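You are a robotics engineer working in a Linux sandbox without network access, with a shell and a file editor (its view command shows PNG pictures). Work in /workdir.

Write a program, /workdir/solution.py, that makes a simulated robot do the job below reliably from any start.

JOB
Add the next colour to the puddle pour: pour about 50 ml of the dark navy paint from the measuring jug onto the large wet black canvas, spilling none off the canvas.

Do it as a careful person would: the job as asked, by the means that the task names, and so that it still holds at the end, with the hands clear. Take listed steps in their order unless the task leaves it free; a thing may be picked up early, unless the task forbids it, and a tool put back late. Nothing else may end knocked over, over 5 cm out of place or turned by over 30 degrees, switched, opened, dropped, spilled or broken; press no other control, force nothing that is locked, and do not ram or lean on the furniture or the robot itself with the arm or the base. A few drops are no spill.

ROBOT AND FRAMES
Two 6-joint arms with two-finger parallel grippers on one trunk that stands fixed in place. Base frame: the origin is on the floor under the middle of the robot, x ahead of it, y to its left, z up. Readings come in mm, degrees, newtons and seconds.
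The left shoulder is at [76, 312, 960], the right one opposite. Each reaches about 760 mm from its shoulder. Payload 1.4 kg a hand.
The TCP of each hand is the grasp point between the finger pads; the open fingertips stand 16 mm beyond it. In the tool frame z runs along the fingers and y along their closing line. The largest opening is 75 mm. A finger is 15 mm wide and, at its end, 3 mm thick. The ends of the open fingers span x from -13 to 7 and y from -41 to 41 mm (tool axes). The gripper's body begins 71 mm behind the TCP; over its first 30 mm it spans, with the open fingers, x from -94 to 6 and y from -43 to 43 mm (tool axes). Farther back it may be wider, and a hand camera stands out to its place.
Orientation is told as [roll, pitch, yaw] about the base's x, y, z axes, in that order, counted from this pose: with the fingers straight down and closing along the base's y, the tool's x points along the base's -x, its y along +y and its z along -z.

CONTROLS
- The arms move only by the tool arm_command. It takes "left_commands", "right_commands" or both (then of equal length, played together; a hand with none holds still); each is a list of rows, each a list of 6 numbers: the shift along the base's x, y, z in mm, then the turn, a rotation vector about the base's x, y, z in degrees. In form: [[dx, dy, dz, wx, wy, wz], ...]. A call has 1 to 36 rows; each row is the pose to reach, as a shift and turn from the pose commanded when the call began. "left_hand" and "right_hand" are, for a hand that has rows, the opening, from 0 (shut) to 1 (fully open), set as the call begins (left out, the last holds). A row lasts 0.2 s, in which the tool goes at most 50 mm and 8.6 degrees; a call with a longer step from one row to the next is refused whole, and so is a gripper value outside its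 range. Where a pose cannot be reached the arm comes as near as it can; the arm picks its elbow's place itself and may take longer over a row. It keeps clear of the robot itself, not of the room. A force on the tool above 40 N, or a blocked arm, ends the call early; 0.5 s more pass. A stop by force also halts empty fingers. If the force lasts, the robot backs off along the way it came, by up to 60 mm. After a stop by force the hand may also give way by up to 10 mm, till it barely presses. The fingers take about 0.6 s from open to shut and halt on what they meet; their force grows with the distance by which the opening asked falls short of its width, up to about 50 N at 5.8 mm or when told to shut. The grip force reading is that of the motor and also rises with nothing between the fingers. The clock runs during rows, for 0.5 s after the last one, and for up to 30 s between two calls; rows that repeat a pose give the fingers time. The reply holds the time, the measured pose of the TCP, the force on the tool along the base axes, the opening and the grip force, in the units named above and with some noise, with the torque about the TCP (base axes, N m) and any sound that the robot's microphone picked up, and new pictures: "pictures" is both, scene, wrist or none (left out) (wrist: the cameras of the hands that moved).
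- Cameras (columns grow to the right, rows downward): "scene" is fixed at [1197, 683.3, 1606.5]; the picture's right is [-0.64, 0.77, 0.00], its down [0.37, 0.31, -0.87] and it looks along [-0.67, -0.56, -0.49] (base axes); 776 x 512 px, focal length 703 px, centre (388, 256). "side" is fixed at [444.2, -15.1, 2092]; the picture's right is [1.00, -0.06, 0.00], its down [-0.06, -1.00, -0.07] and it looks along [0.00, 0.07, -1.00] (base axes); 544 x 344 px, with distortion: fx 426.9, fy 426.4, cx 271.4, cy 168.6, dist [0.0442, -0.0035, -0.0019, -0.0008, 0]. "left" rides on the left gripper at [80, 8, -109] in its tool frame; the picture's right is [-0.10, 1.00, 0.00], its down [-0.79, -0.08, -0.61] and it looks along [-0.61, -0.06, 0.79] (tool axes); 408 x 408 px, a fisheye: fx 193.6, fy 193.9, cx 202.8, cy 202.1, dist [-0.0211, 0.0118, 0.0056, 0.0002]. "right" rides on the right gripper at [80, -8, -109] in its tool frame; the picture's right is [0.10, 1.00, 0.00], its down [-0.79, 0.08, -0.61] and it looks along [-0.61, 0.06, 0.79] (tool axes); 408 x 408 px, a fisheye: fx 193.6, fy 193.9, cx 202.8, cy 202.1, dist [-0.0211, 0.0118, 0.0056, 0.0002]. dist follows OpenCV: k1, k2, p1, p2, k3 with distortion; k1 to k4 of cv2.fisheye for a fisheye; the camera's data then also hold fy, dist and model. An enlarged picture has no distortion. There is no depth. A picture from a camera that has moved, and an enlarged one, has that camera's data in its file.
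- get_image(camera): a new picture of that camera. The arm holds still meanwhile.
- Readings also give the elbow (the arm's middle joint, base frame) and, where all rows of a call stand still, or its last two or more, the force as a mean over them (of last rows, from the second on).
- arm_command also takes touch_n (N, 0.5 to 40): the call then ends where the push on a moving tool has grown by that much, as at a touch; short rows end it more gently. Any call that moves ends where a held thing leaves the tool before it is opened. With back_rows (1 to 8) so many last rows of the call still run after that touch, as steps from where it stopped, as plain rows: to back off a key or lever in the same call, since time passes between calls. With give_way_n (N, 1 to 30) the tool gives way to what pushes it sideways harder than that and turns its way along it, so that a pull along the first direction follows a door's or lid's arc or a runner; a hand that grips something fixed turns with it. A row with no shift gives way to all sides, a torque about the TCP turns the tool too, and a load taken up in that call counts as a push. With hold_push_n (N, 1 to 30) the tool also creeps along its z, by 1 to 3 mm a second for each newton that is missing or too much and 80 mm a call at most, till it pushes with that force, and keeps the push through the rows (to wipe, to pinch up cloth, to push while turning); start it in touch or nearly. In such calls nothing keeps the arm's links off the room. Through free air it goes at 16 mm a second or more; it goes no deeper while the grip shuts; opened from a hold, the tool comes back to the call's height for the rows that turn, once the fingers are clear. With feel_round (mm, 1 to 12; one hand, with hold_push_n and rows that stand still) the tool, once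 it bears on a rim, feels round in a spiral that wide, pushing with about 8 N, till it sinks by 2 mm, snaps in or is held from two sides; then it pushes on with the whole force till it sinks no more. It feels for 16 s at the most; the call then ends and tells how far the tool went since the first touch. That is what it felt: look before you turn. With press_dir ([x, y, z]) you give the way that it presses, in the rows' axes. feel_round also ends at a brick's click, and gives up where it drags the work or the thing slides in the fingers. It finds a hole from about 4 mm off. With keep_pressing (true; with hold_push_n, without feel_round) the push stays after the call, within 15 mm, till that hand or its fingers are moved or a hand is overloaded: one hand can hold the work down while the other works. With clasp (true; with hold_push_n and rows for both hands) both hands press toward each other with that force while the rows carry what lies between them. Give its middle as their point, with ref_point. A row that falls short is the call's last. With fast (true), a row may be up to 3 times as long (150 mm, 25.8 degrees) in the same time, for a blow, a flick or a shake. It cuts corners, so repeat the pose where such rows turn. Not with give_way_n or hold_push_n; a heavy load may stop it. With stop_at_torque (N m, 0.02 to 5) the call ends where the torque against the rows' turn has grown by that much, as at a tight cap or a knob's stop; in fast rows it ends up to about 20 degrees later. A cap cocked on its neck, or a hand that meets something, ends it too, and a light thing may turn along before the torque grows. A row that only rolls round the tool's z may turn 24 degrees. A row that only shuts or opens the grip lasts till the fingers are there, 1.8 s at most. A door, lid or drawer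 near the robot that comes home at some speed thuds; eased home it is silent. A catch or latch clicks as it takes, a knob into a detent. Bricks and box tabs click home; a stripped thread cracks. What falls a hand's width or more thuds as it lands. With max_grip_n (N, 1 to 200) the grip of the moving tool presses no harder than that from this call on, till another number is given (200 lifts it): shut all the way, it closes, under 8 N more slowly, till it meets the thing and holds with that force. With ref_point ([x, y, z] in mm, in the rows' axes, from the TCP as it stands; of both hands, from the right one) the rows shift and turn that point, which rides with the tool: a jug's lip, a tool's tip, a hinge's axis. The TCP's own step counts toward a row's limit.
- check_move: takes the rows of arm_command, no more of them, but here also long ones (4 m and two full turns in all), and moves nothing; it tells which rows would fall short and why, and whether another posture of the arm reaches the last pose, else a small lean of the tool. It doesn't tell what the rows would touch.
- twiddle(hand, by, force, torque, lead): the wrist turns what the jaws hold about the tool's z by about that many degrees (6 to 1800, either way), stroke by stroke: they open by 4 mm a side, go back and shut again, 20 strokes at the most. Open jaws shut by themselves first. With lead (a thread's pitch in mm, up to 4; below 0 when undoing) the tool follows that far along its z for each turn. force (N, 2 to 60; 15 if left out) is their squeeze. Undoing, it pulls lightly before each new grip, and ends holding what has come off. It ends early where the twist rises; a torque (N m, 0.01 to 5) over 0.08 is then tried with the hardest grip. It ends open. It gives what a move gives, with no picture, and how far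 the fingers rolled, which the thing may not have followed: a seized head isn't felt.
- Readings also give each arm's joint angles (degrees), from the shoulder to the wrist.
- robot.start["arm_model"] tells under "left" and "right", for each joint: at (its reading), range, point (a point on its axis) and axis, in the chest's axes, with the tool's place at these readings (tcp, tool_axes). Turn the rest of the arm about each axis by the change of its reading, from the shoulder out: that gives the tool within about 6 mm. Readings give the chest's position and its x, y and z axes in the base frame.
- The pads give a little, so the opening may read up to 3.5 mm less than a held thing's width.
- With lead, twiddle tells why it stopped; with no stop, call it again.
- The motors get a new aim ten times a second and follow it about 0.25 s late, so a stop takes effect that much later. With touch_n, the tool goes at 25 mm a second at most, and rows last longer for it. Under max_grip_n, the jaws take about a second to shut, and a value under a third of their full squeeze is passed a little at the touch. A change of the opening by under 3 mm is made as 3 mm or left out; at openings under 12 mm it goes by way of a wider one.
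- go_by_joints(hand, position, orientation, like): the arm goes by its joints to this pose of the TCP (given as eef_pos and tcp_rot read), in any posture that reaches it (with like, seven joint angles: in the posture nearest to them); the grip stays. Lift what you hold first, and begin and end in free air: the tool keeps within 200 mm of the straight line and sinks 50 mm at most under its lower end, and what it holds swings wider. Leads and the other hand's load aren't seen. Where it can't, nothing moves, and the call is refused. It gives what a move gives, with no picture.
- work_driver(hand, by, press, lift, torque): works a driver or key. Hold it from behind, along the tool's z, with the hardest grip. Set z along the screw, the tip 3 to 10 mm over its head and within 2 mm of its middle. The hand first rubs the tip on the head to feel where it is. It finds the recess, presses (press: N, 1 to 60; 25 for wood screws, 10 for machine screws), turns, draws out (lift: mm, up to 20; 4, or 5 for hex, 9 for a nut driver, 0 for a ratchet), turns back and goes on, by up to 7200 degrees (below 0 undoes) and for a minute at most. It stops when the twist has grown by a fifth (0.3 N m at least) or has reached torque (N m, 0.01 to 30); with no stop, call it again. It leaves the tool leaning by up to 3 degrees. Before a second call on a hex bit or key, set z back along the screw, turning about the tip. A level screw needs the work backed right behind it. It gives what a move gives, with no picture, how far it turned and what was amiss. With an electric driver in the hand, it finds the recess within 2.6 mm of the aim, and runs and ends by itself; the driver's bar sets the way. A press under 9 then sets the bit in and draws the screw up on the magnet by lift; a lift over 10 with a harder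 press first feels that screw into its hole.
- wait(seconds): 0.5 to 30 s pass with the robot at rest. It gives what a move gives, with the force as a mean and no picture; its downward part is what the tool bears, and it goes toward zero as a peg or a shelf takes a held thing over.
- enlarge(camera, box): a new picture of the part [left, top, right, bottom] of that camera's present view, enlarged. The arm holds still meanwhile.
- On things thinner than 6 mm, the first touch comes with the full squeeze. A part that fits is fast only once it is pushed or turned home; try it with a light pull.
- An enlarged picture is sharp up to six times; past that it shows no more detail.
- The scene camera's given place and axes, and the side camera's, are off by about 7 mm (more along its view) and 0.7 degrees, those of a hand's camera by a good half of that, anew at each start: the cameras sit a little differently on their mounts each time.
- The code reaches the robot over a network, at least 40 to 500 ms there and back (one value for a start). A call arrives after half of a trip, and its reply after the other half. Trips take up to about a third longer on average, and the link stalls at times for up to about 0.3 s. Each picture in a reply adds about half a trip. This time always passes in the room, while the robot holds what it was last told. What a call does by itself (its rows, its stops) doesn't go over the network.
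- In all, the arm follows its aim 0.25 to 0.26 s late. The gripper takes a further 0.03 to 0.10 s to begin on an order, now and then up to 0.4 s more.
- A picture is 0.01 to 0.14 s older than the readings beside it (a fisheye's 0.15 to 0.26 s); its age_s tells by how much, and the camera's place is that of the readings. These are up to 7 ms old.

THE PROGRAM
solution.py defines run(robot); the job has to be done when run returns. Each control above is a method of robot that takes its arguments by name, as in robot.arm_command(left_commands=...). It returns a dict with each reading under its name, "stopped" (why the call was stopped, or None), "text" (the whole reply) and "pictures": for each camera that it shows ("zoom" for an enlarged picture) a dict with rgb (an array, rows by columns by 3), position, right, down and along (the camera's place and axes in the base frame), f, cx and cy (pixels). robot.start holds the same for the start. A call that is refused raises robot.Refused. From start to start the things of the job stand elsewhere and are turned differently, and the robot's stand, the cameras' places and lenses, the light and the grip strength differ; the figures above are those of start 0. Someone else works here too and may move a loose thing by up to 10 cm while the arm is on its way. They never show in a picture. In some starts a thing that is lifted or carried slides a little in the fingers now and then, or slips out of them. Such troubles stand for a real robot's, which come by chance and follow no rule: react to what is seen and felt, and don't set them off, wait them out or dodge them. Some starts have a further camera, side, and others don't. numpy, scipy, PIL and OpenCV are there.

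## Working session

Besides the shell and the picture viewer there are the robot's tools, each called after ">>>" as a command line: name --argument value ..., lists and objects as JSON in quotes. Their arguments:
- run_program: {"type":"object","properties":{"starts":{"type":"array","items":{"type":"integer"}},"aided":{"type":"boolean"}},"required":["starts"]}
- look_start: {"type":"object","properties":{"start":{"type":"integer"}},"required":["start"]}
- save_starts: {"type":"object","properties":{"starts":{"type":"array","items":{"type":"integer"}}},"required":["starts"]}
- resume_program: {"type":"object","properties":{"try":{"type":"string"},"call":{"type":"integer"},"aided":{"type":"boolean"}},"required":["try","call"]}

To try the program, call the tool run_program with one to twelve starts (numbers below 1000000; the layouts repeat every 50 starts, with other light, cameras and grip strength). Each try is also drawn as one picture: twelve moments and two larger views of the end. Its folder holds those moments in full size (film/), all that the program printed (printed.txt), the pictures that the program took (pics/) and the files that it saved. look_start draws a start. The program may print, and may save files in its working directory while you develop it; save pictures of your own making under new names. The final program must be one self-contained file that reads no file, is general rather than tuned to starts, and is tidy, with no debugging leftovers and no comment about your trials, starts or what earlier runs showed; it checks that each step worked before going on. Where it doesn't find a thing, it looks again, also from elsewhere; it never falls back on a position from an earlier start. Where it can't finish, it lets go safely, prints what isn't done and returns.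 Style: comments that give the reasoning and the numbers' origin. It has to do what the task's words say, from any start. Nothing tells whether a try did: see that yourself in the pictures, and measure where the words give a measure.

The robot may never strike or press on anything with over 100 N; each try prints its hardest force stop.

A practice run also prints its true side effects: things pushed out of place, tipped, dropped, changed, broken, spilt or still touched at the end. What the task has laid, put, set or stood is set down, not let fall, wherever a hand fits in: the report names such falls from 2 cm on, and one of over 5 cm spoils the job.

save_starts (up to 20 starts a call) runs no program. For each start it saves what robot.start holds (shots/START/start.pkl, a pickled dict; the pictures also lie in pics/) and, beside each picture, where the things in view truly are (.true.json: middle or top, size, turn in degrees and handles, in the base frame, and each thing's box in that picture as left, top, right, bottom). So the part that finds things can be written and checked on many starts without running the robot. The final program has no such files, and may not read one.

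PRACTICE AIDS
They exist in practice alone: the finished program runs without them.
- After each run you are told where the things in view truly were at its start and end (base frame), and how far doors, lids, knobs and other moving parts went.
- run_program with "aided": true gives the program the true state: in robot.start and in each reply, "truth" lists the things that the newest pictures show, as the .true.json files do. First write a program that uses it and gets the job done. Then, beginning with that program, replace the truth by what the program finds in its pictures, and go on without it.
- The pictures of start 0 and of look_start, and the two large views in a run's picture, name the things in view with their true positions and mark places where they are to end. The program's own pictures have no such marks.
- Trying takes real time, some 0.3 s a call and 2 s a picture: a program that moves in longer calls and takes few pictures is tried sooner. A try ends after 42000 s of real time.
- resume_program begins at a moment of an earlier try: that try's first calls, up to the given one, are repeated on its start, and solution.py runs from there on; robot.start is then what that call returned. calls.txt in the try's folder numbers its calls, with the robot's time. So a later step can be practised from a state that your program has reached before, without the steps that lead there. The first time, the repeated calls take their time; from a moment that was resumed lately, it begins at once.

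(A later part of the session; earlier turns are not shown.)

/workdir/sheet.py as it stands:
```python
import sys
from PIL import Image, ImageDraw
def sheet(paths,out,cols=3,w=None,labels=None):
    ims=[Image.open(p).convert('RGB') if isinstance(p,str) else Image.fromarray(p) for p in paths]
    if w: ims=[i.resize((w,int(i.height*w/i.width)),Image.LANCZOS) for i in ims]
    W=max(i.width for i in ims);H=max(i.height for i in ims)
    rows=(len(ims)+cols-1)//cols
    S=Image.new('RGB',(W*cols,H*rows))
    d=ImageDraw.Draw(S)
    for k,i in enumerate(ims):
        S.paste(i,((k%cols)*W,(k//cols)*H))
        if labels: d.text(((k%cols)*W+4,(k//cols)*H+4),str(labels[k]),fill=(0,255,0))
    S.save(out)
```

View /workdir/v/a.png

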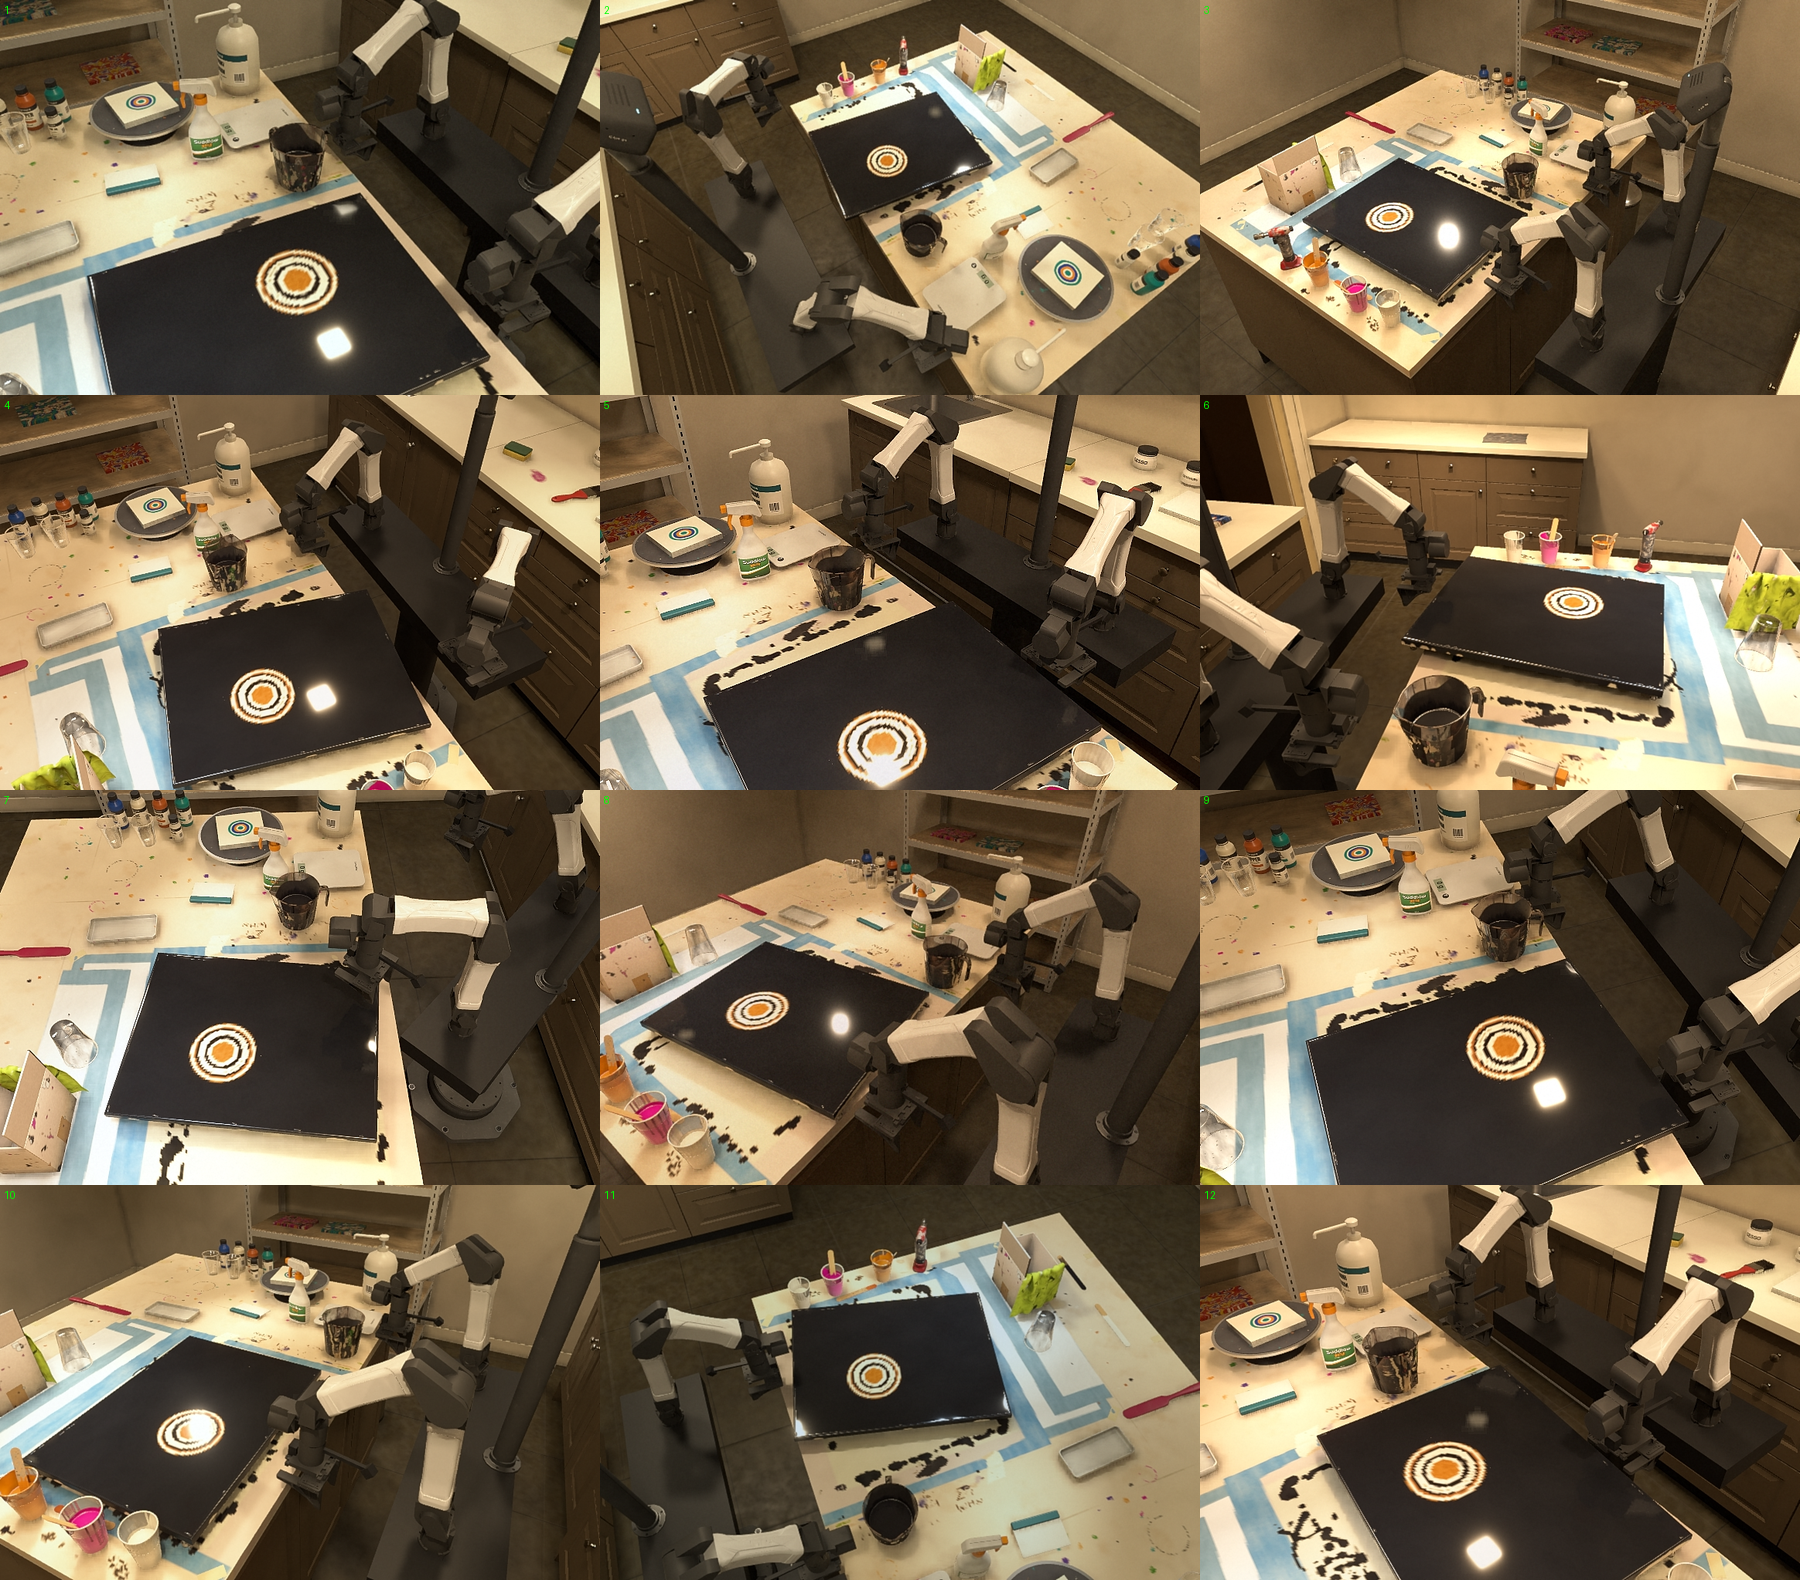

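View /workdir/v/b.png

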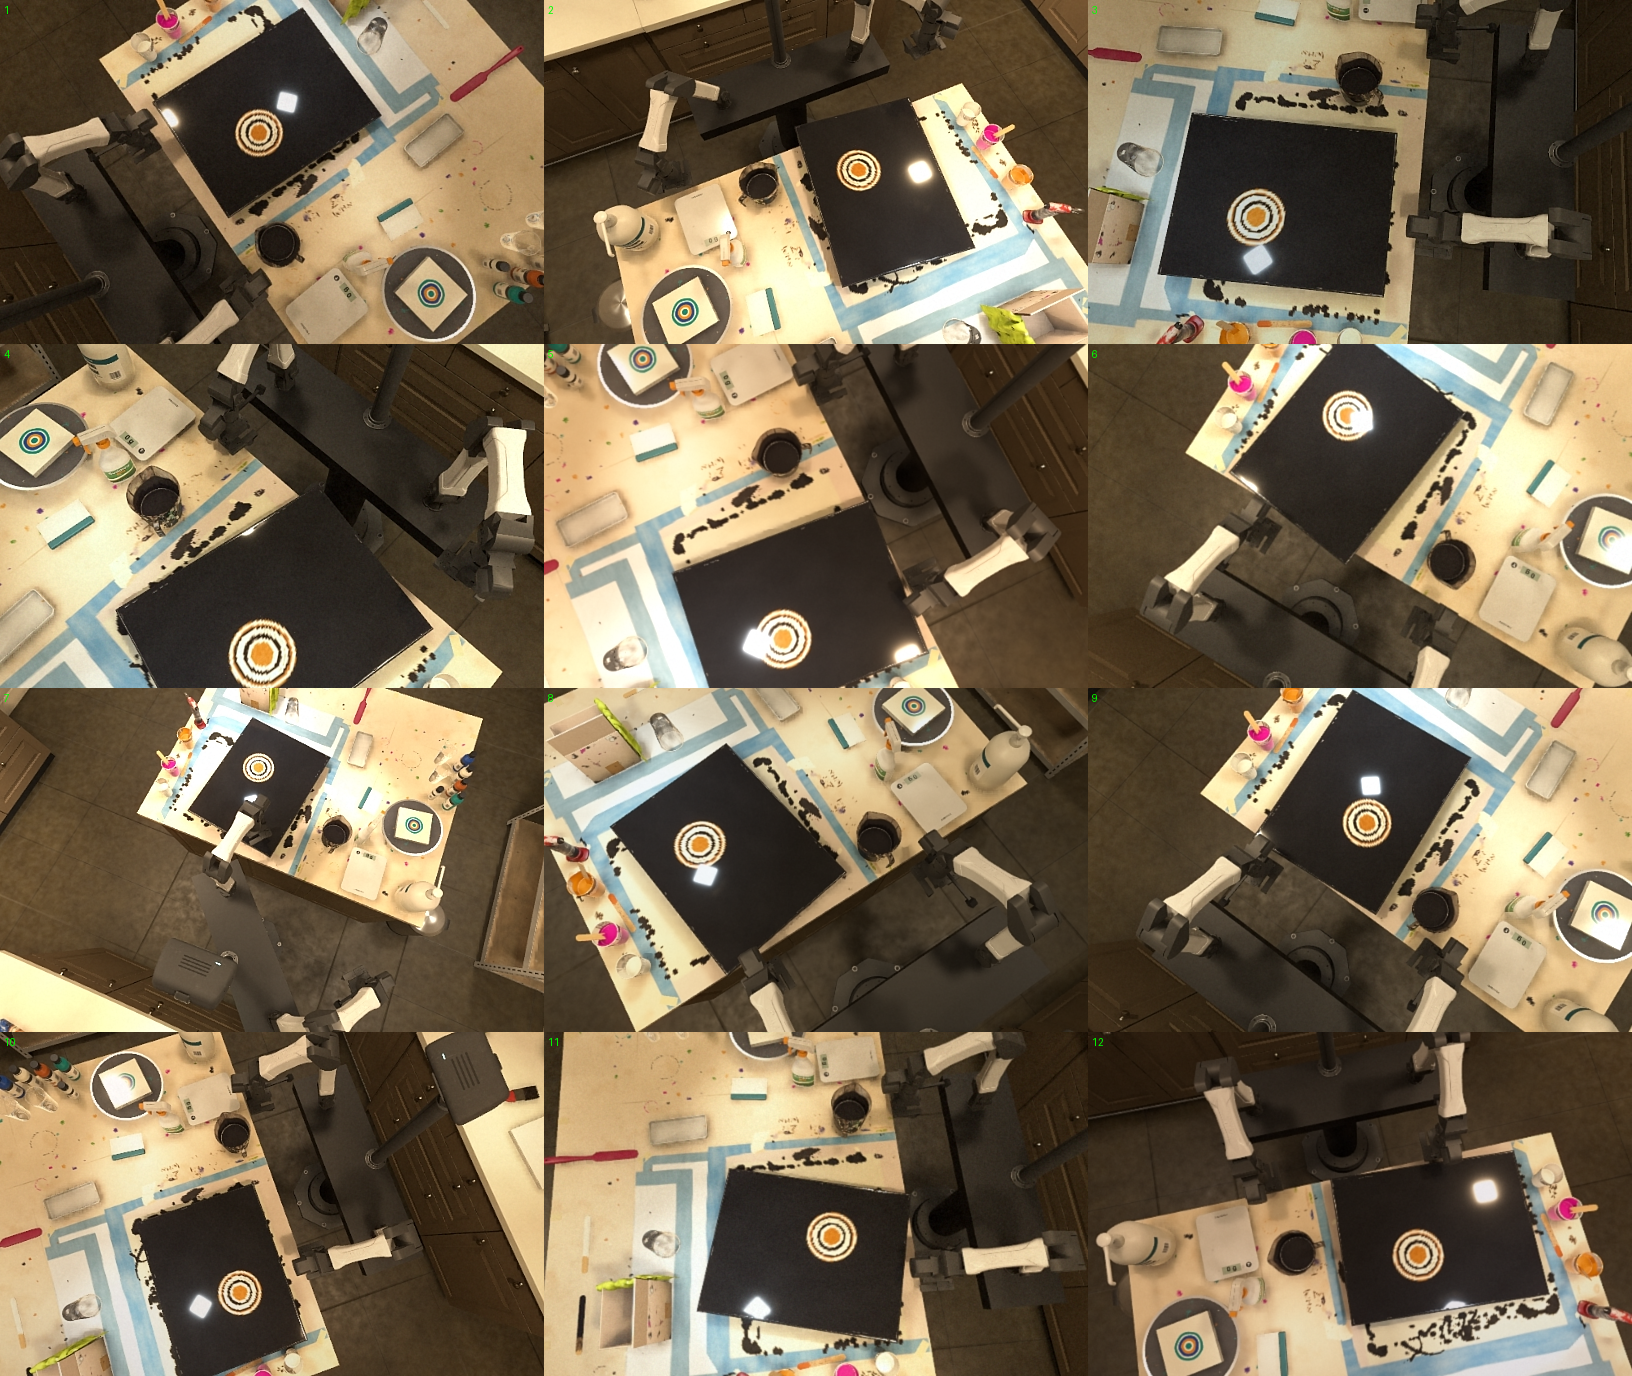

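```bash
cd /workdir && cat > solution.py <<'E'
import numpy as np, json
from PIL import Image
def run(robot):
    s=robot.start
    print([k for k in s])
    print(json.dumps(s['truth'],default=str)[:3000])
    print([m for m in dir(robot) if not m.startswith('_')])
    tr={t['name']:t for t in s['truth']} if isinstance(s['truth'],list) else {t['name']:t for t in s['truth']['things']}
    for cam in ('scene','side'):
        if cam not in s['pictures']: continue
        p=s['pictures'][cam]
        for name,R in (('measuring jug',115),('kitchen scale',140)):
            if name not in tr: continue
            d=np.array(tr[name]['centre'])-p['position']
            z=d@p['along']; u=p['cx']+p['f']*d@p['right']/z; v=p['cy']+p['f']*d@p['down']/z; r=R*p['f']/z
            try:
                o=robot.enlarge(camera=cam,box=[int(u-r),int(v-r),int(u+r),int(v+r)])
                q=o['pictures']['zoom']
                print(cam,name,[int(u-r),int(v-r),int(u+r),int(v+r)],{k:(v if k!='rgb' else v.shape) for k,v in q.items()}); print(o['text'])
            except robot.Refused as e: print('refused',e)
E
```

```text
(no output)
```

>>> run_program --starts '[0,6,5]' --aided true

```text
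start 0: the program ran to its end; ended at 1 s after 4 calls; force stops 0; side effects: none; picture: runs/004_start0/film.png
truly, at the start (base frame, mm): measuring jug middle [507.0, -144.0, 962.0], turned 2.0 degrees; large wet canvas middle [599.0, 198.0, 909.0], turned -3.0 degrees; kitchen scale middle [475.0, -450.0, 909.0], turned 92.0 degrees; kitchen scale tare button middle [559.0, -392.0, 919.0], slid to -0.0 (shut 0.0, open 2.0); white paint cup middle [492.0, 596.0, 948.0], turned 90.0 degrees; water spray bottle middle [650.0, -385.0, 1012.0], turned 165.0 degrees; magenta paint cup middle [609.0, 616.0, 947.0], turned 90.0 degrees
truly, at the end (base frame, mm): measuring jug middle [507.0, -144.0, 962.0], turned 2.0 degrees; large wet canvas middle [599.0, 198.0, 909.0], turned -3.0 degrees; kitchen scale middle [475.0, -450.0, 909.0], turned 92.0 degrees; kitchen scale tare button middle [559.0, -392.0, 919.0], slid to -0.0 (shut 0.0, open 2.0); white paint cup middle [492.0, 596.0, 948.0], turned 90.0 degrees; water spray bottle middle [650.0, -385.0, 1012.0], turned 165.0 degrees; magenta paint cup middle [609.0, 616.0, 947.0], turned 90.0 degrees
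truly, parts that move: kitchen scale tare button slides from 0 (shut) to 2 (open) mm: -0 at the start, -0 to -0 on the way, -0 at the end
_gripper_width', 'left_grip_force', 'left_joint angles', 'left_elbow', 'right_eef_pos', 'right_tcp_rot', 'right_contact_force', 'right_ft_torque', 'right_gripper_width', 'right_grip_force', 'right_joint angles', 'right_elbow', 'chest position', 'chest axes', 'truth', 'pictures', 'arm_model']
[{"name": "measuring jug", "centre": [507.0, -144.0, 962.0], "size": [162.0, 133.0, 124.0], "yaw": 2.0, "tilt": 0, "foot_top_z": [900.0, 1024.0], "handles": [[431.0, -146.0, 972.0]]}, {"name": "large wet canvas", "centre": [599.0, 198.0, 909.0], "size": [610.0, 466.0, 50.0], "yaw": -3.0, "tilt": 3, "foot_top_z": [865.0, 953.0]}, {"name": "kitchen scale", "centre": [475.0, -450.0, 909.0], "size": [170.0, 220.0, 18.0], "yaw": 92.0, "tilt": 0, "foot_top_z": [900.0, 918.0]}, {"name": "kitchen scale tare button", "centre": [559.0, -392.0, 919.0], "handles": [[559.0, -392.0, 921.0]], "moves": "slides", "axis": [0.0, 0.0, -1.0], "now": -0.0, "shut_open": [0.0, 2.0]}, {"name": "white paint cup", "centre": [492.0, 596.0, 948.0], "size": [66.0, 66.0, 96.0], "yaw": 90.0, "tilt": 0, "foot_top_z": [900.0, 996.0]}, {"name": "water spray bottle", "centre": [650.0, -385.0, 1012.0], "size": [99.0, 52.0, 225.0], "yaw": 165.0, "tilt": 0, "foot_top_z": [900.0, 1125.0]}, {"name": "magenta paint cup", "centre": [609.0, 616.0, 947.0], "size": [72.0, 72.0, 94.0], "yaw": 90.0, "tilt": 0, "foot_top_z": [900.0, 994.0]}]
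['Refused', 'start']
scene measuring jug [210, 218, 341, 349] {'position': array([1197. ,  683.3, 1606.5]), 'right': array([-0.6374,  0.7705,  0.    ]), 'down': array([ 0.374 ,  0.3094, -0.8743]), 'along': array([-0.6736, -0.5573, -0.4854]), 'f': 2749.0, 'cx': 827.7, 'cy': 148.5, 'age_s': 0.044, 'rgb': (512, 776, 3)}
3.91 times; it has an f, cx and cy of its own
scene kitchen scale [120, 183, 256, 318] {'position': array([1197. ,  683.3, 1606.5]), 'right': array([-0.6374,  0.7705,  0.    ]), 'down': array([ 0.374 ,  0.3094, -0.8743]), 'along': array([-0.6736, -0.5573, -0.4854]), 'f': 2667.5, 'cx': 1146.5, 'cy': 276.9, 'age_s': 0.027, 'rgb': (512, 776, 3)}
3.79 times; it has an f, cx and cy of its own
side measuring jug [254, 201, 341, 289] {'position': array([ 444.2,  -15.1, 2092. ]), 'right': array([ 0.9985, -0.0554,  0.    ]), 'down': array([-0.0552, -0.9962, -0.0677]), 'along': array([ 0.0037,  0.0676, -0.9977]), 'f': 1679.3, 'cx': 169.3, 'cy': -127.7, 'age_s': 0.044, 'rgb': (346, 544, 3)}
3.93 times; it has an f, cx and cy of its own
refused 410 is not a number from 0 to 344

start 6: the program ran to its end; ended at 1 s after 4 calls; force stops 0; side effects: none; picture: runs/004_start6/film.png
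truly, at the start (base frame, mm): measuring jug middle [571.0, -244.0, 962.0], turned -144.0 degrees; large wet canvas middle [725.0, 196.0, 925.0], turned -8.0 degrees; kitchen scale middle [575.0, -500.0, 909.0], turned 92.0 degrees; kitchen scale tare button middle [659.0, -442.0, 919.0], slid to -0.0 (shut 0.0, open 2.0); white paint cup middle [592.0, 546.0, 948.0], turned 90.0 degrees
truly, at the end (base frame, mm): measuring jug middle [571.0, -244.0, 962.0], turned -144.0 degrees; large wet canvas middle [725.0, 196.0, 925.0], turned -8.0 degrees; kitchen scale middle [575.0, -500.0, 909.0], turned 92.0 degrees; kitchen scale tare button middle [659.0, -442.0, 919.0], slid to -0.0 (shut 0.0, open 2.0); white paint cup middle [592.0, 546.0, 948.0], turned 90.0 degrees
truly, parts that move: kitchen scale tare button slides from 0 (shut) to 2 (open) mm: -0 at the start, -0 to -0 on the way, -0 at the end
['stopped', 'text', 'clock', 'left_eef_pos', 'left_tcp_rot', 'left_contact_force', 'left_ft_torque', 'left_gripper_width', 'left_grip_force', 'left_joint angles', 'left_elbow', 'right_eef_pos', 'right_tcp_rot', 'right_contact_force', 'right_ft_torque', 'right_gripper_width', 'right_grip_force', 'right_joint angles', 'right_elbow', 'chest position', 'chest axes', 'truth', 'pictures', 'arm_model']
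[{"name": "measuring jug", "centre": [571.0, -244.0, 962.0], "size": [162.0, 133.0, 124.0], "yaw": -144.0, "tilt": 0, "foot_top_z": [900.0, 1024.0], "handles": [[632.0, -199.0, 972.0]]}, {"name": "large wet canvas", "centre": [725.0, 196.0, 925.0], "size": [610.0, 466.0, 50.0], "yaw": -8.0, "tilt": 0, "foot_top_z": [900.0, 950.0]}, {"name": "kitchen scale", "centre": [575.0, -500.0, 909.0], "size": [170.0, 220.0, 18.0], "yaw": 92.0, "tilt": 0, "foot_top_z": [900.0, 918.0]}, {"name": "kitchen scale tare button", "centre": [659.0, -442.0, 919.0], "handles": [[659.0, -442.0, 921.0]], "moves": "slides", "axis": [0.0, 0.0, -1.0], "now": -0.0, "shut_open": [0.0, 2.0]}, {"name": "white paint cup", "centre": [592.0, 546.0, 948.0], "size": [66.0, 66.0, 96.0], "yaw": 90.0, "tilt": 0, "foot_top_z": [900.0, 996.0]}]
['Refused', 'start']
scene measuring jug [244, 347, 401, 504] {'position': array([ 773.9, -835.9, 1633.3]), 'right': array([0.9844, 0.1759, 0.    ]), 'down': array([ 0.0918, -0.5138, -0.853 ]), 'along': array([-0.15  ,  0.8397, -0.522 ]), 'f': 1948.6, 'cx': 601.6, 'cy': -296.8, 'age_s': 0.069, 'rgb': (512, 776, 3)}
3.26 times; it has an f, cx and cy of its own
refused 746 is not a number from 0 to 512
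side measuring jug [320, 173, 397, 250] {'position': array([ 448.8,   -8.8, 2142.1]), 'right': array([ 0.5157, -0.8568,  0.    ]), 'down': array([-0.8527, -0.5133, -0.0971]), 'along': array([ 0.0832,  0.0501, -0.9953]), 'f': 1743.0, 'cx': -117.9, 'cy': -19.9, 'age_s': 0.065, 'rgb': (346, 544, 3)}
4.49 times; it has an f, cx and cy of its own
side kitchen scale [382, 208, 471, 297] {'position': array([ 448.8,   -8.8, 2142.1]), 'right': array([ 0.5157, -0.8568,  0.    ]), 'down': array([-0.8527, -0.5133, -0.0971]), 'along': array([ 0.0832,  0.0501, -0.9953]), 'f': 1513.3, 'cx': -327.4, 'cy': -153.0, 'age_s': 0.098, 'rgb': (346, 544, 3)}
3.90 times; it has an f, cx and cy of its own

start 5: the program ran to its end; ended at 1 s after 4 calls; force stops 0; side effects: none; picture: runs/004_start5/film.png
truly, at the start (base frame, mm): measuring jug middle [550.0, -143.0, 962.0], turned -13.0 degrees; large wet canvas middle [708.0, 284.0, 925.0], turned -5.0 degrees; kitchen scale middle [525.0, -450.0, 909.0], turned 92.0 degrees; kitchen scale tare button middle [609.0, -392.0, 919.0], slid to -0.0 (shut 0.0, open 2.0); white paint cup middle [542.0, 596.0, 948.0], turned 90.0 degrees; water spray bottle middle [700.0, -385.0, 1012.0], turned 165.0 degrees; pouring medium jug middle [485.0, -675.0, 1007.0], turned 90.0 degrees; magenta paint cup middle [659.0, 616.0, 947.0], turned 90.0 degrees
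truly, at the end (base frame, mm): measuring jug middle [550.0, -143.0, 962.0], turned -13.0 degrees; large wet canvas middle [708.0, 284.0, 925.0], turned -5.0 degrees; kitchen scale middle [525.0, -450.0, 909.0], turned 92.0 degrees; kitchen scale tare button middle [609.0, -392.0, 919.0], slid to -0.0 (shut 0.0, open 2.0); white paint cup middle [542.0, 596.0, 948.0], turned 90.0 degrees; water spray bottle middle [700.0, -385.0, 1012.0], turned 165.0 degrees; pouring medium jug middle [485.0, -675.0, 1007.0], turned 90.0 degrees; magenta paint cup middle [659.0, 616.0, 947.0], turned 90.0 degrees
truly, parts that move: kitchen scale tare button slides from 0 (shut) to 2 (open) mm: -0 at the start, -0 to -0 on the way, -0 at the end
t_gripper_width', 'right_grip_force', 'right_joint angles', 'right_elbow', 'chest position', 'chest axes', 'truth', 'pictures', 'arm_model']
[{"name": "measuring jug", "centre": [550.0, -143.0, 962.0], "size": [162.0, 133.0, 124.0], "yaw": -13.0, "tilt": 0, "foot_top_z": [900.0, 1024.0], "handles": [[476.0, -125.0, 972.0]]}, {"name": "large wet canvas", "centre": [708.0, 284.0, 925.0], "size": [610.0, 466.0, 50.0], "yaw": -5.0, "tilt": 0, "foot_top_z": [900.0, 950.0]}, {"name": "kitchen scale", "centre": [525.0, -450.0, 909.0], "size": [170.0, 220.0, 18.0], "yaw": 92.0, "tilt": 0, "foot_top_z": [900.0, 918.0]}, {"name": "kitchen scale tare button", "centre": [609.0, -392.0, 919.0], "handles": [[609.0, -392.0, 921.0]], "moves": "slides", "axis": [0.0, 0.0, -1.0], "now": -0.0, "shut_open": [0.0, 2.0]}, {"name": "white paint cup", "centre": [542.0, 596.0, 948.0], "size": [66.0, 66.0, 96.0], "yaw": 90.0, "tilt": 0, "foot_top_z": [900.0, 996.0]}, {"name": "water spray bottle", "centre": [700.0, -385.0, 1012.0], "size": [99.0, 52.0, 225.0], "yaw":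 165.0, "tilt": 0, "foot_top_z": [900.0, 1125.0]}, {"name": "pouring medium jug", "centre": [485.0, -675.0, 1007.0], "size": [124.0, 124.0, 214.0], "yaw": 90.0, "tilt": 0, "foot_top_z": [900.0, 1114.0]}, {"name": "magenta paint cup", "centre": [659.0, 616.0, 947.0], "size": [72.0, 72.0, 94.0], "yaw": 90.0, "tilt": 0, "foot_top_z": [900.0, 994.0]}]
['Refused', 'start']
scene measuring jug [259, 182, 376, 299] {'position': array([1145.2,  854.5, 1732.4]), 'right': array([-0.7918,  0.6108,  0.    ]), 'down': array([ 0.3501,  0.4539, -0.8194]), 'along': array([-0.5005, -0.6488, -0.5732]), 'f': 3077.9, 'cx': 696.5, 'cy': 323.8, 'age_s': 0.063, 'rgb': (512, 776, 3)}
4.38 times; it has an f, cx and cy of its own
scene kitchen scale [195, 137, 316, 258] {'position': array([1145.2,  854.5, 1732.4]), 'right': array([-0.7918,  0.6108,  0.    ]), 'down': array([ 0.3501,  0.4539, -0.8194]), 'along': array([-0.5005, -0.6488, -0.5732]), 'f': 2976.2, 'cx': 948.7, 'cy': 503.5, 'age_s': 0.086, 'rgb': (512, 776, 3)}
4.23 times; it has an f, cx and cy of its own
side measuring jug [198, 75, 276, 153] {'position': array([ 595.8,  184.2, 2197. ]), 'right': array([-0.9026,  0.4305,  0.    ]), 'down': array([ 0.4272,  0.8957, -0.1235]), 'along': array([-0.0532, -0.1115, -0.9923]), 'f': 1903.5, 'cx': 424.2, 'cy': 414.4, 'age_s': 0.071, 'rgb': (346, 544, 3)}
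4.44 times; it has an f, cx and cy of its own
refused -15 is not a number from 0 to 344
```

```bash
cd /workdir && ls runs/004_start0 runs/004_start0/pics; cat runs/004_start0/calls.txt; python3 -c "
from sheet import *
import glob
f=sorted(glob.glob('runs/004_*/pics/*zoom*.png')); print(f)
sheet(f,'v/a.png',3,None,f)
"
```

```text
runs/004_start0:
calls.txt
film
film.png
pics
printed.txt
solution.py

runs/004_start0/pics:
000_left.json
000_left.png
000_right.json
000_right.png
000_scene.json
000_scene.png
000_side.json
000_side.png
001_zoom.json
001_zoom.png
002_zoom.json
002_zoom.png
003_zoom.json
003_zoom.png
1 0.1 s enlarge
2 0.2 s enlarge
3 0.4 s enlarge
['runs/004_start0/pics/001_zoom.png', 'runs/004_start0/pics/002_zoom.png', 'runs/004_start0/pics/003_zoom.png', 'runs/004_start5/pics/001_zoom.png', 'runs/004_start5/pics/002_zoom.png', 'runs/004_start5/pics/003_zoom.png', 'runs/004_start6/pics/001_zoom.png', 'runs/004_start6/pics/002_zoom.png', 'runs/004_start6/pics/003_zoom.png']
```

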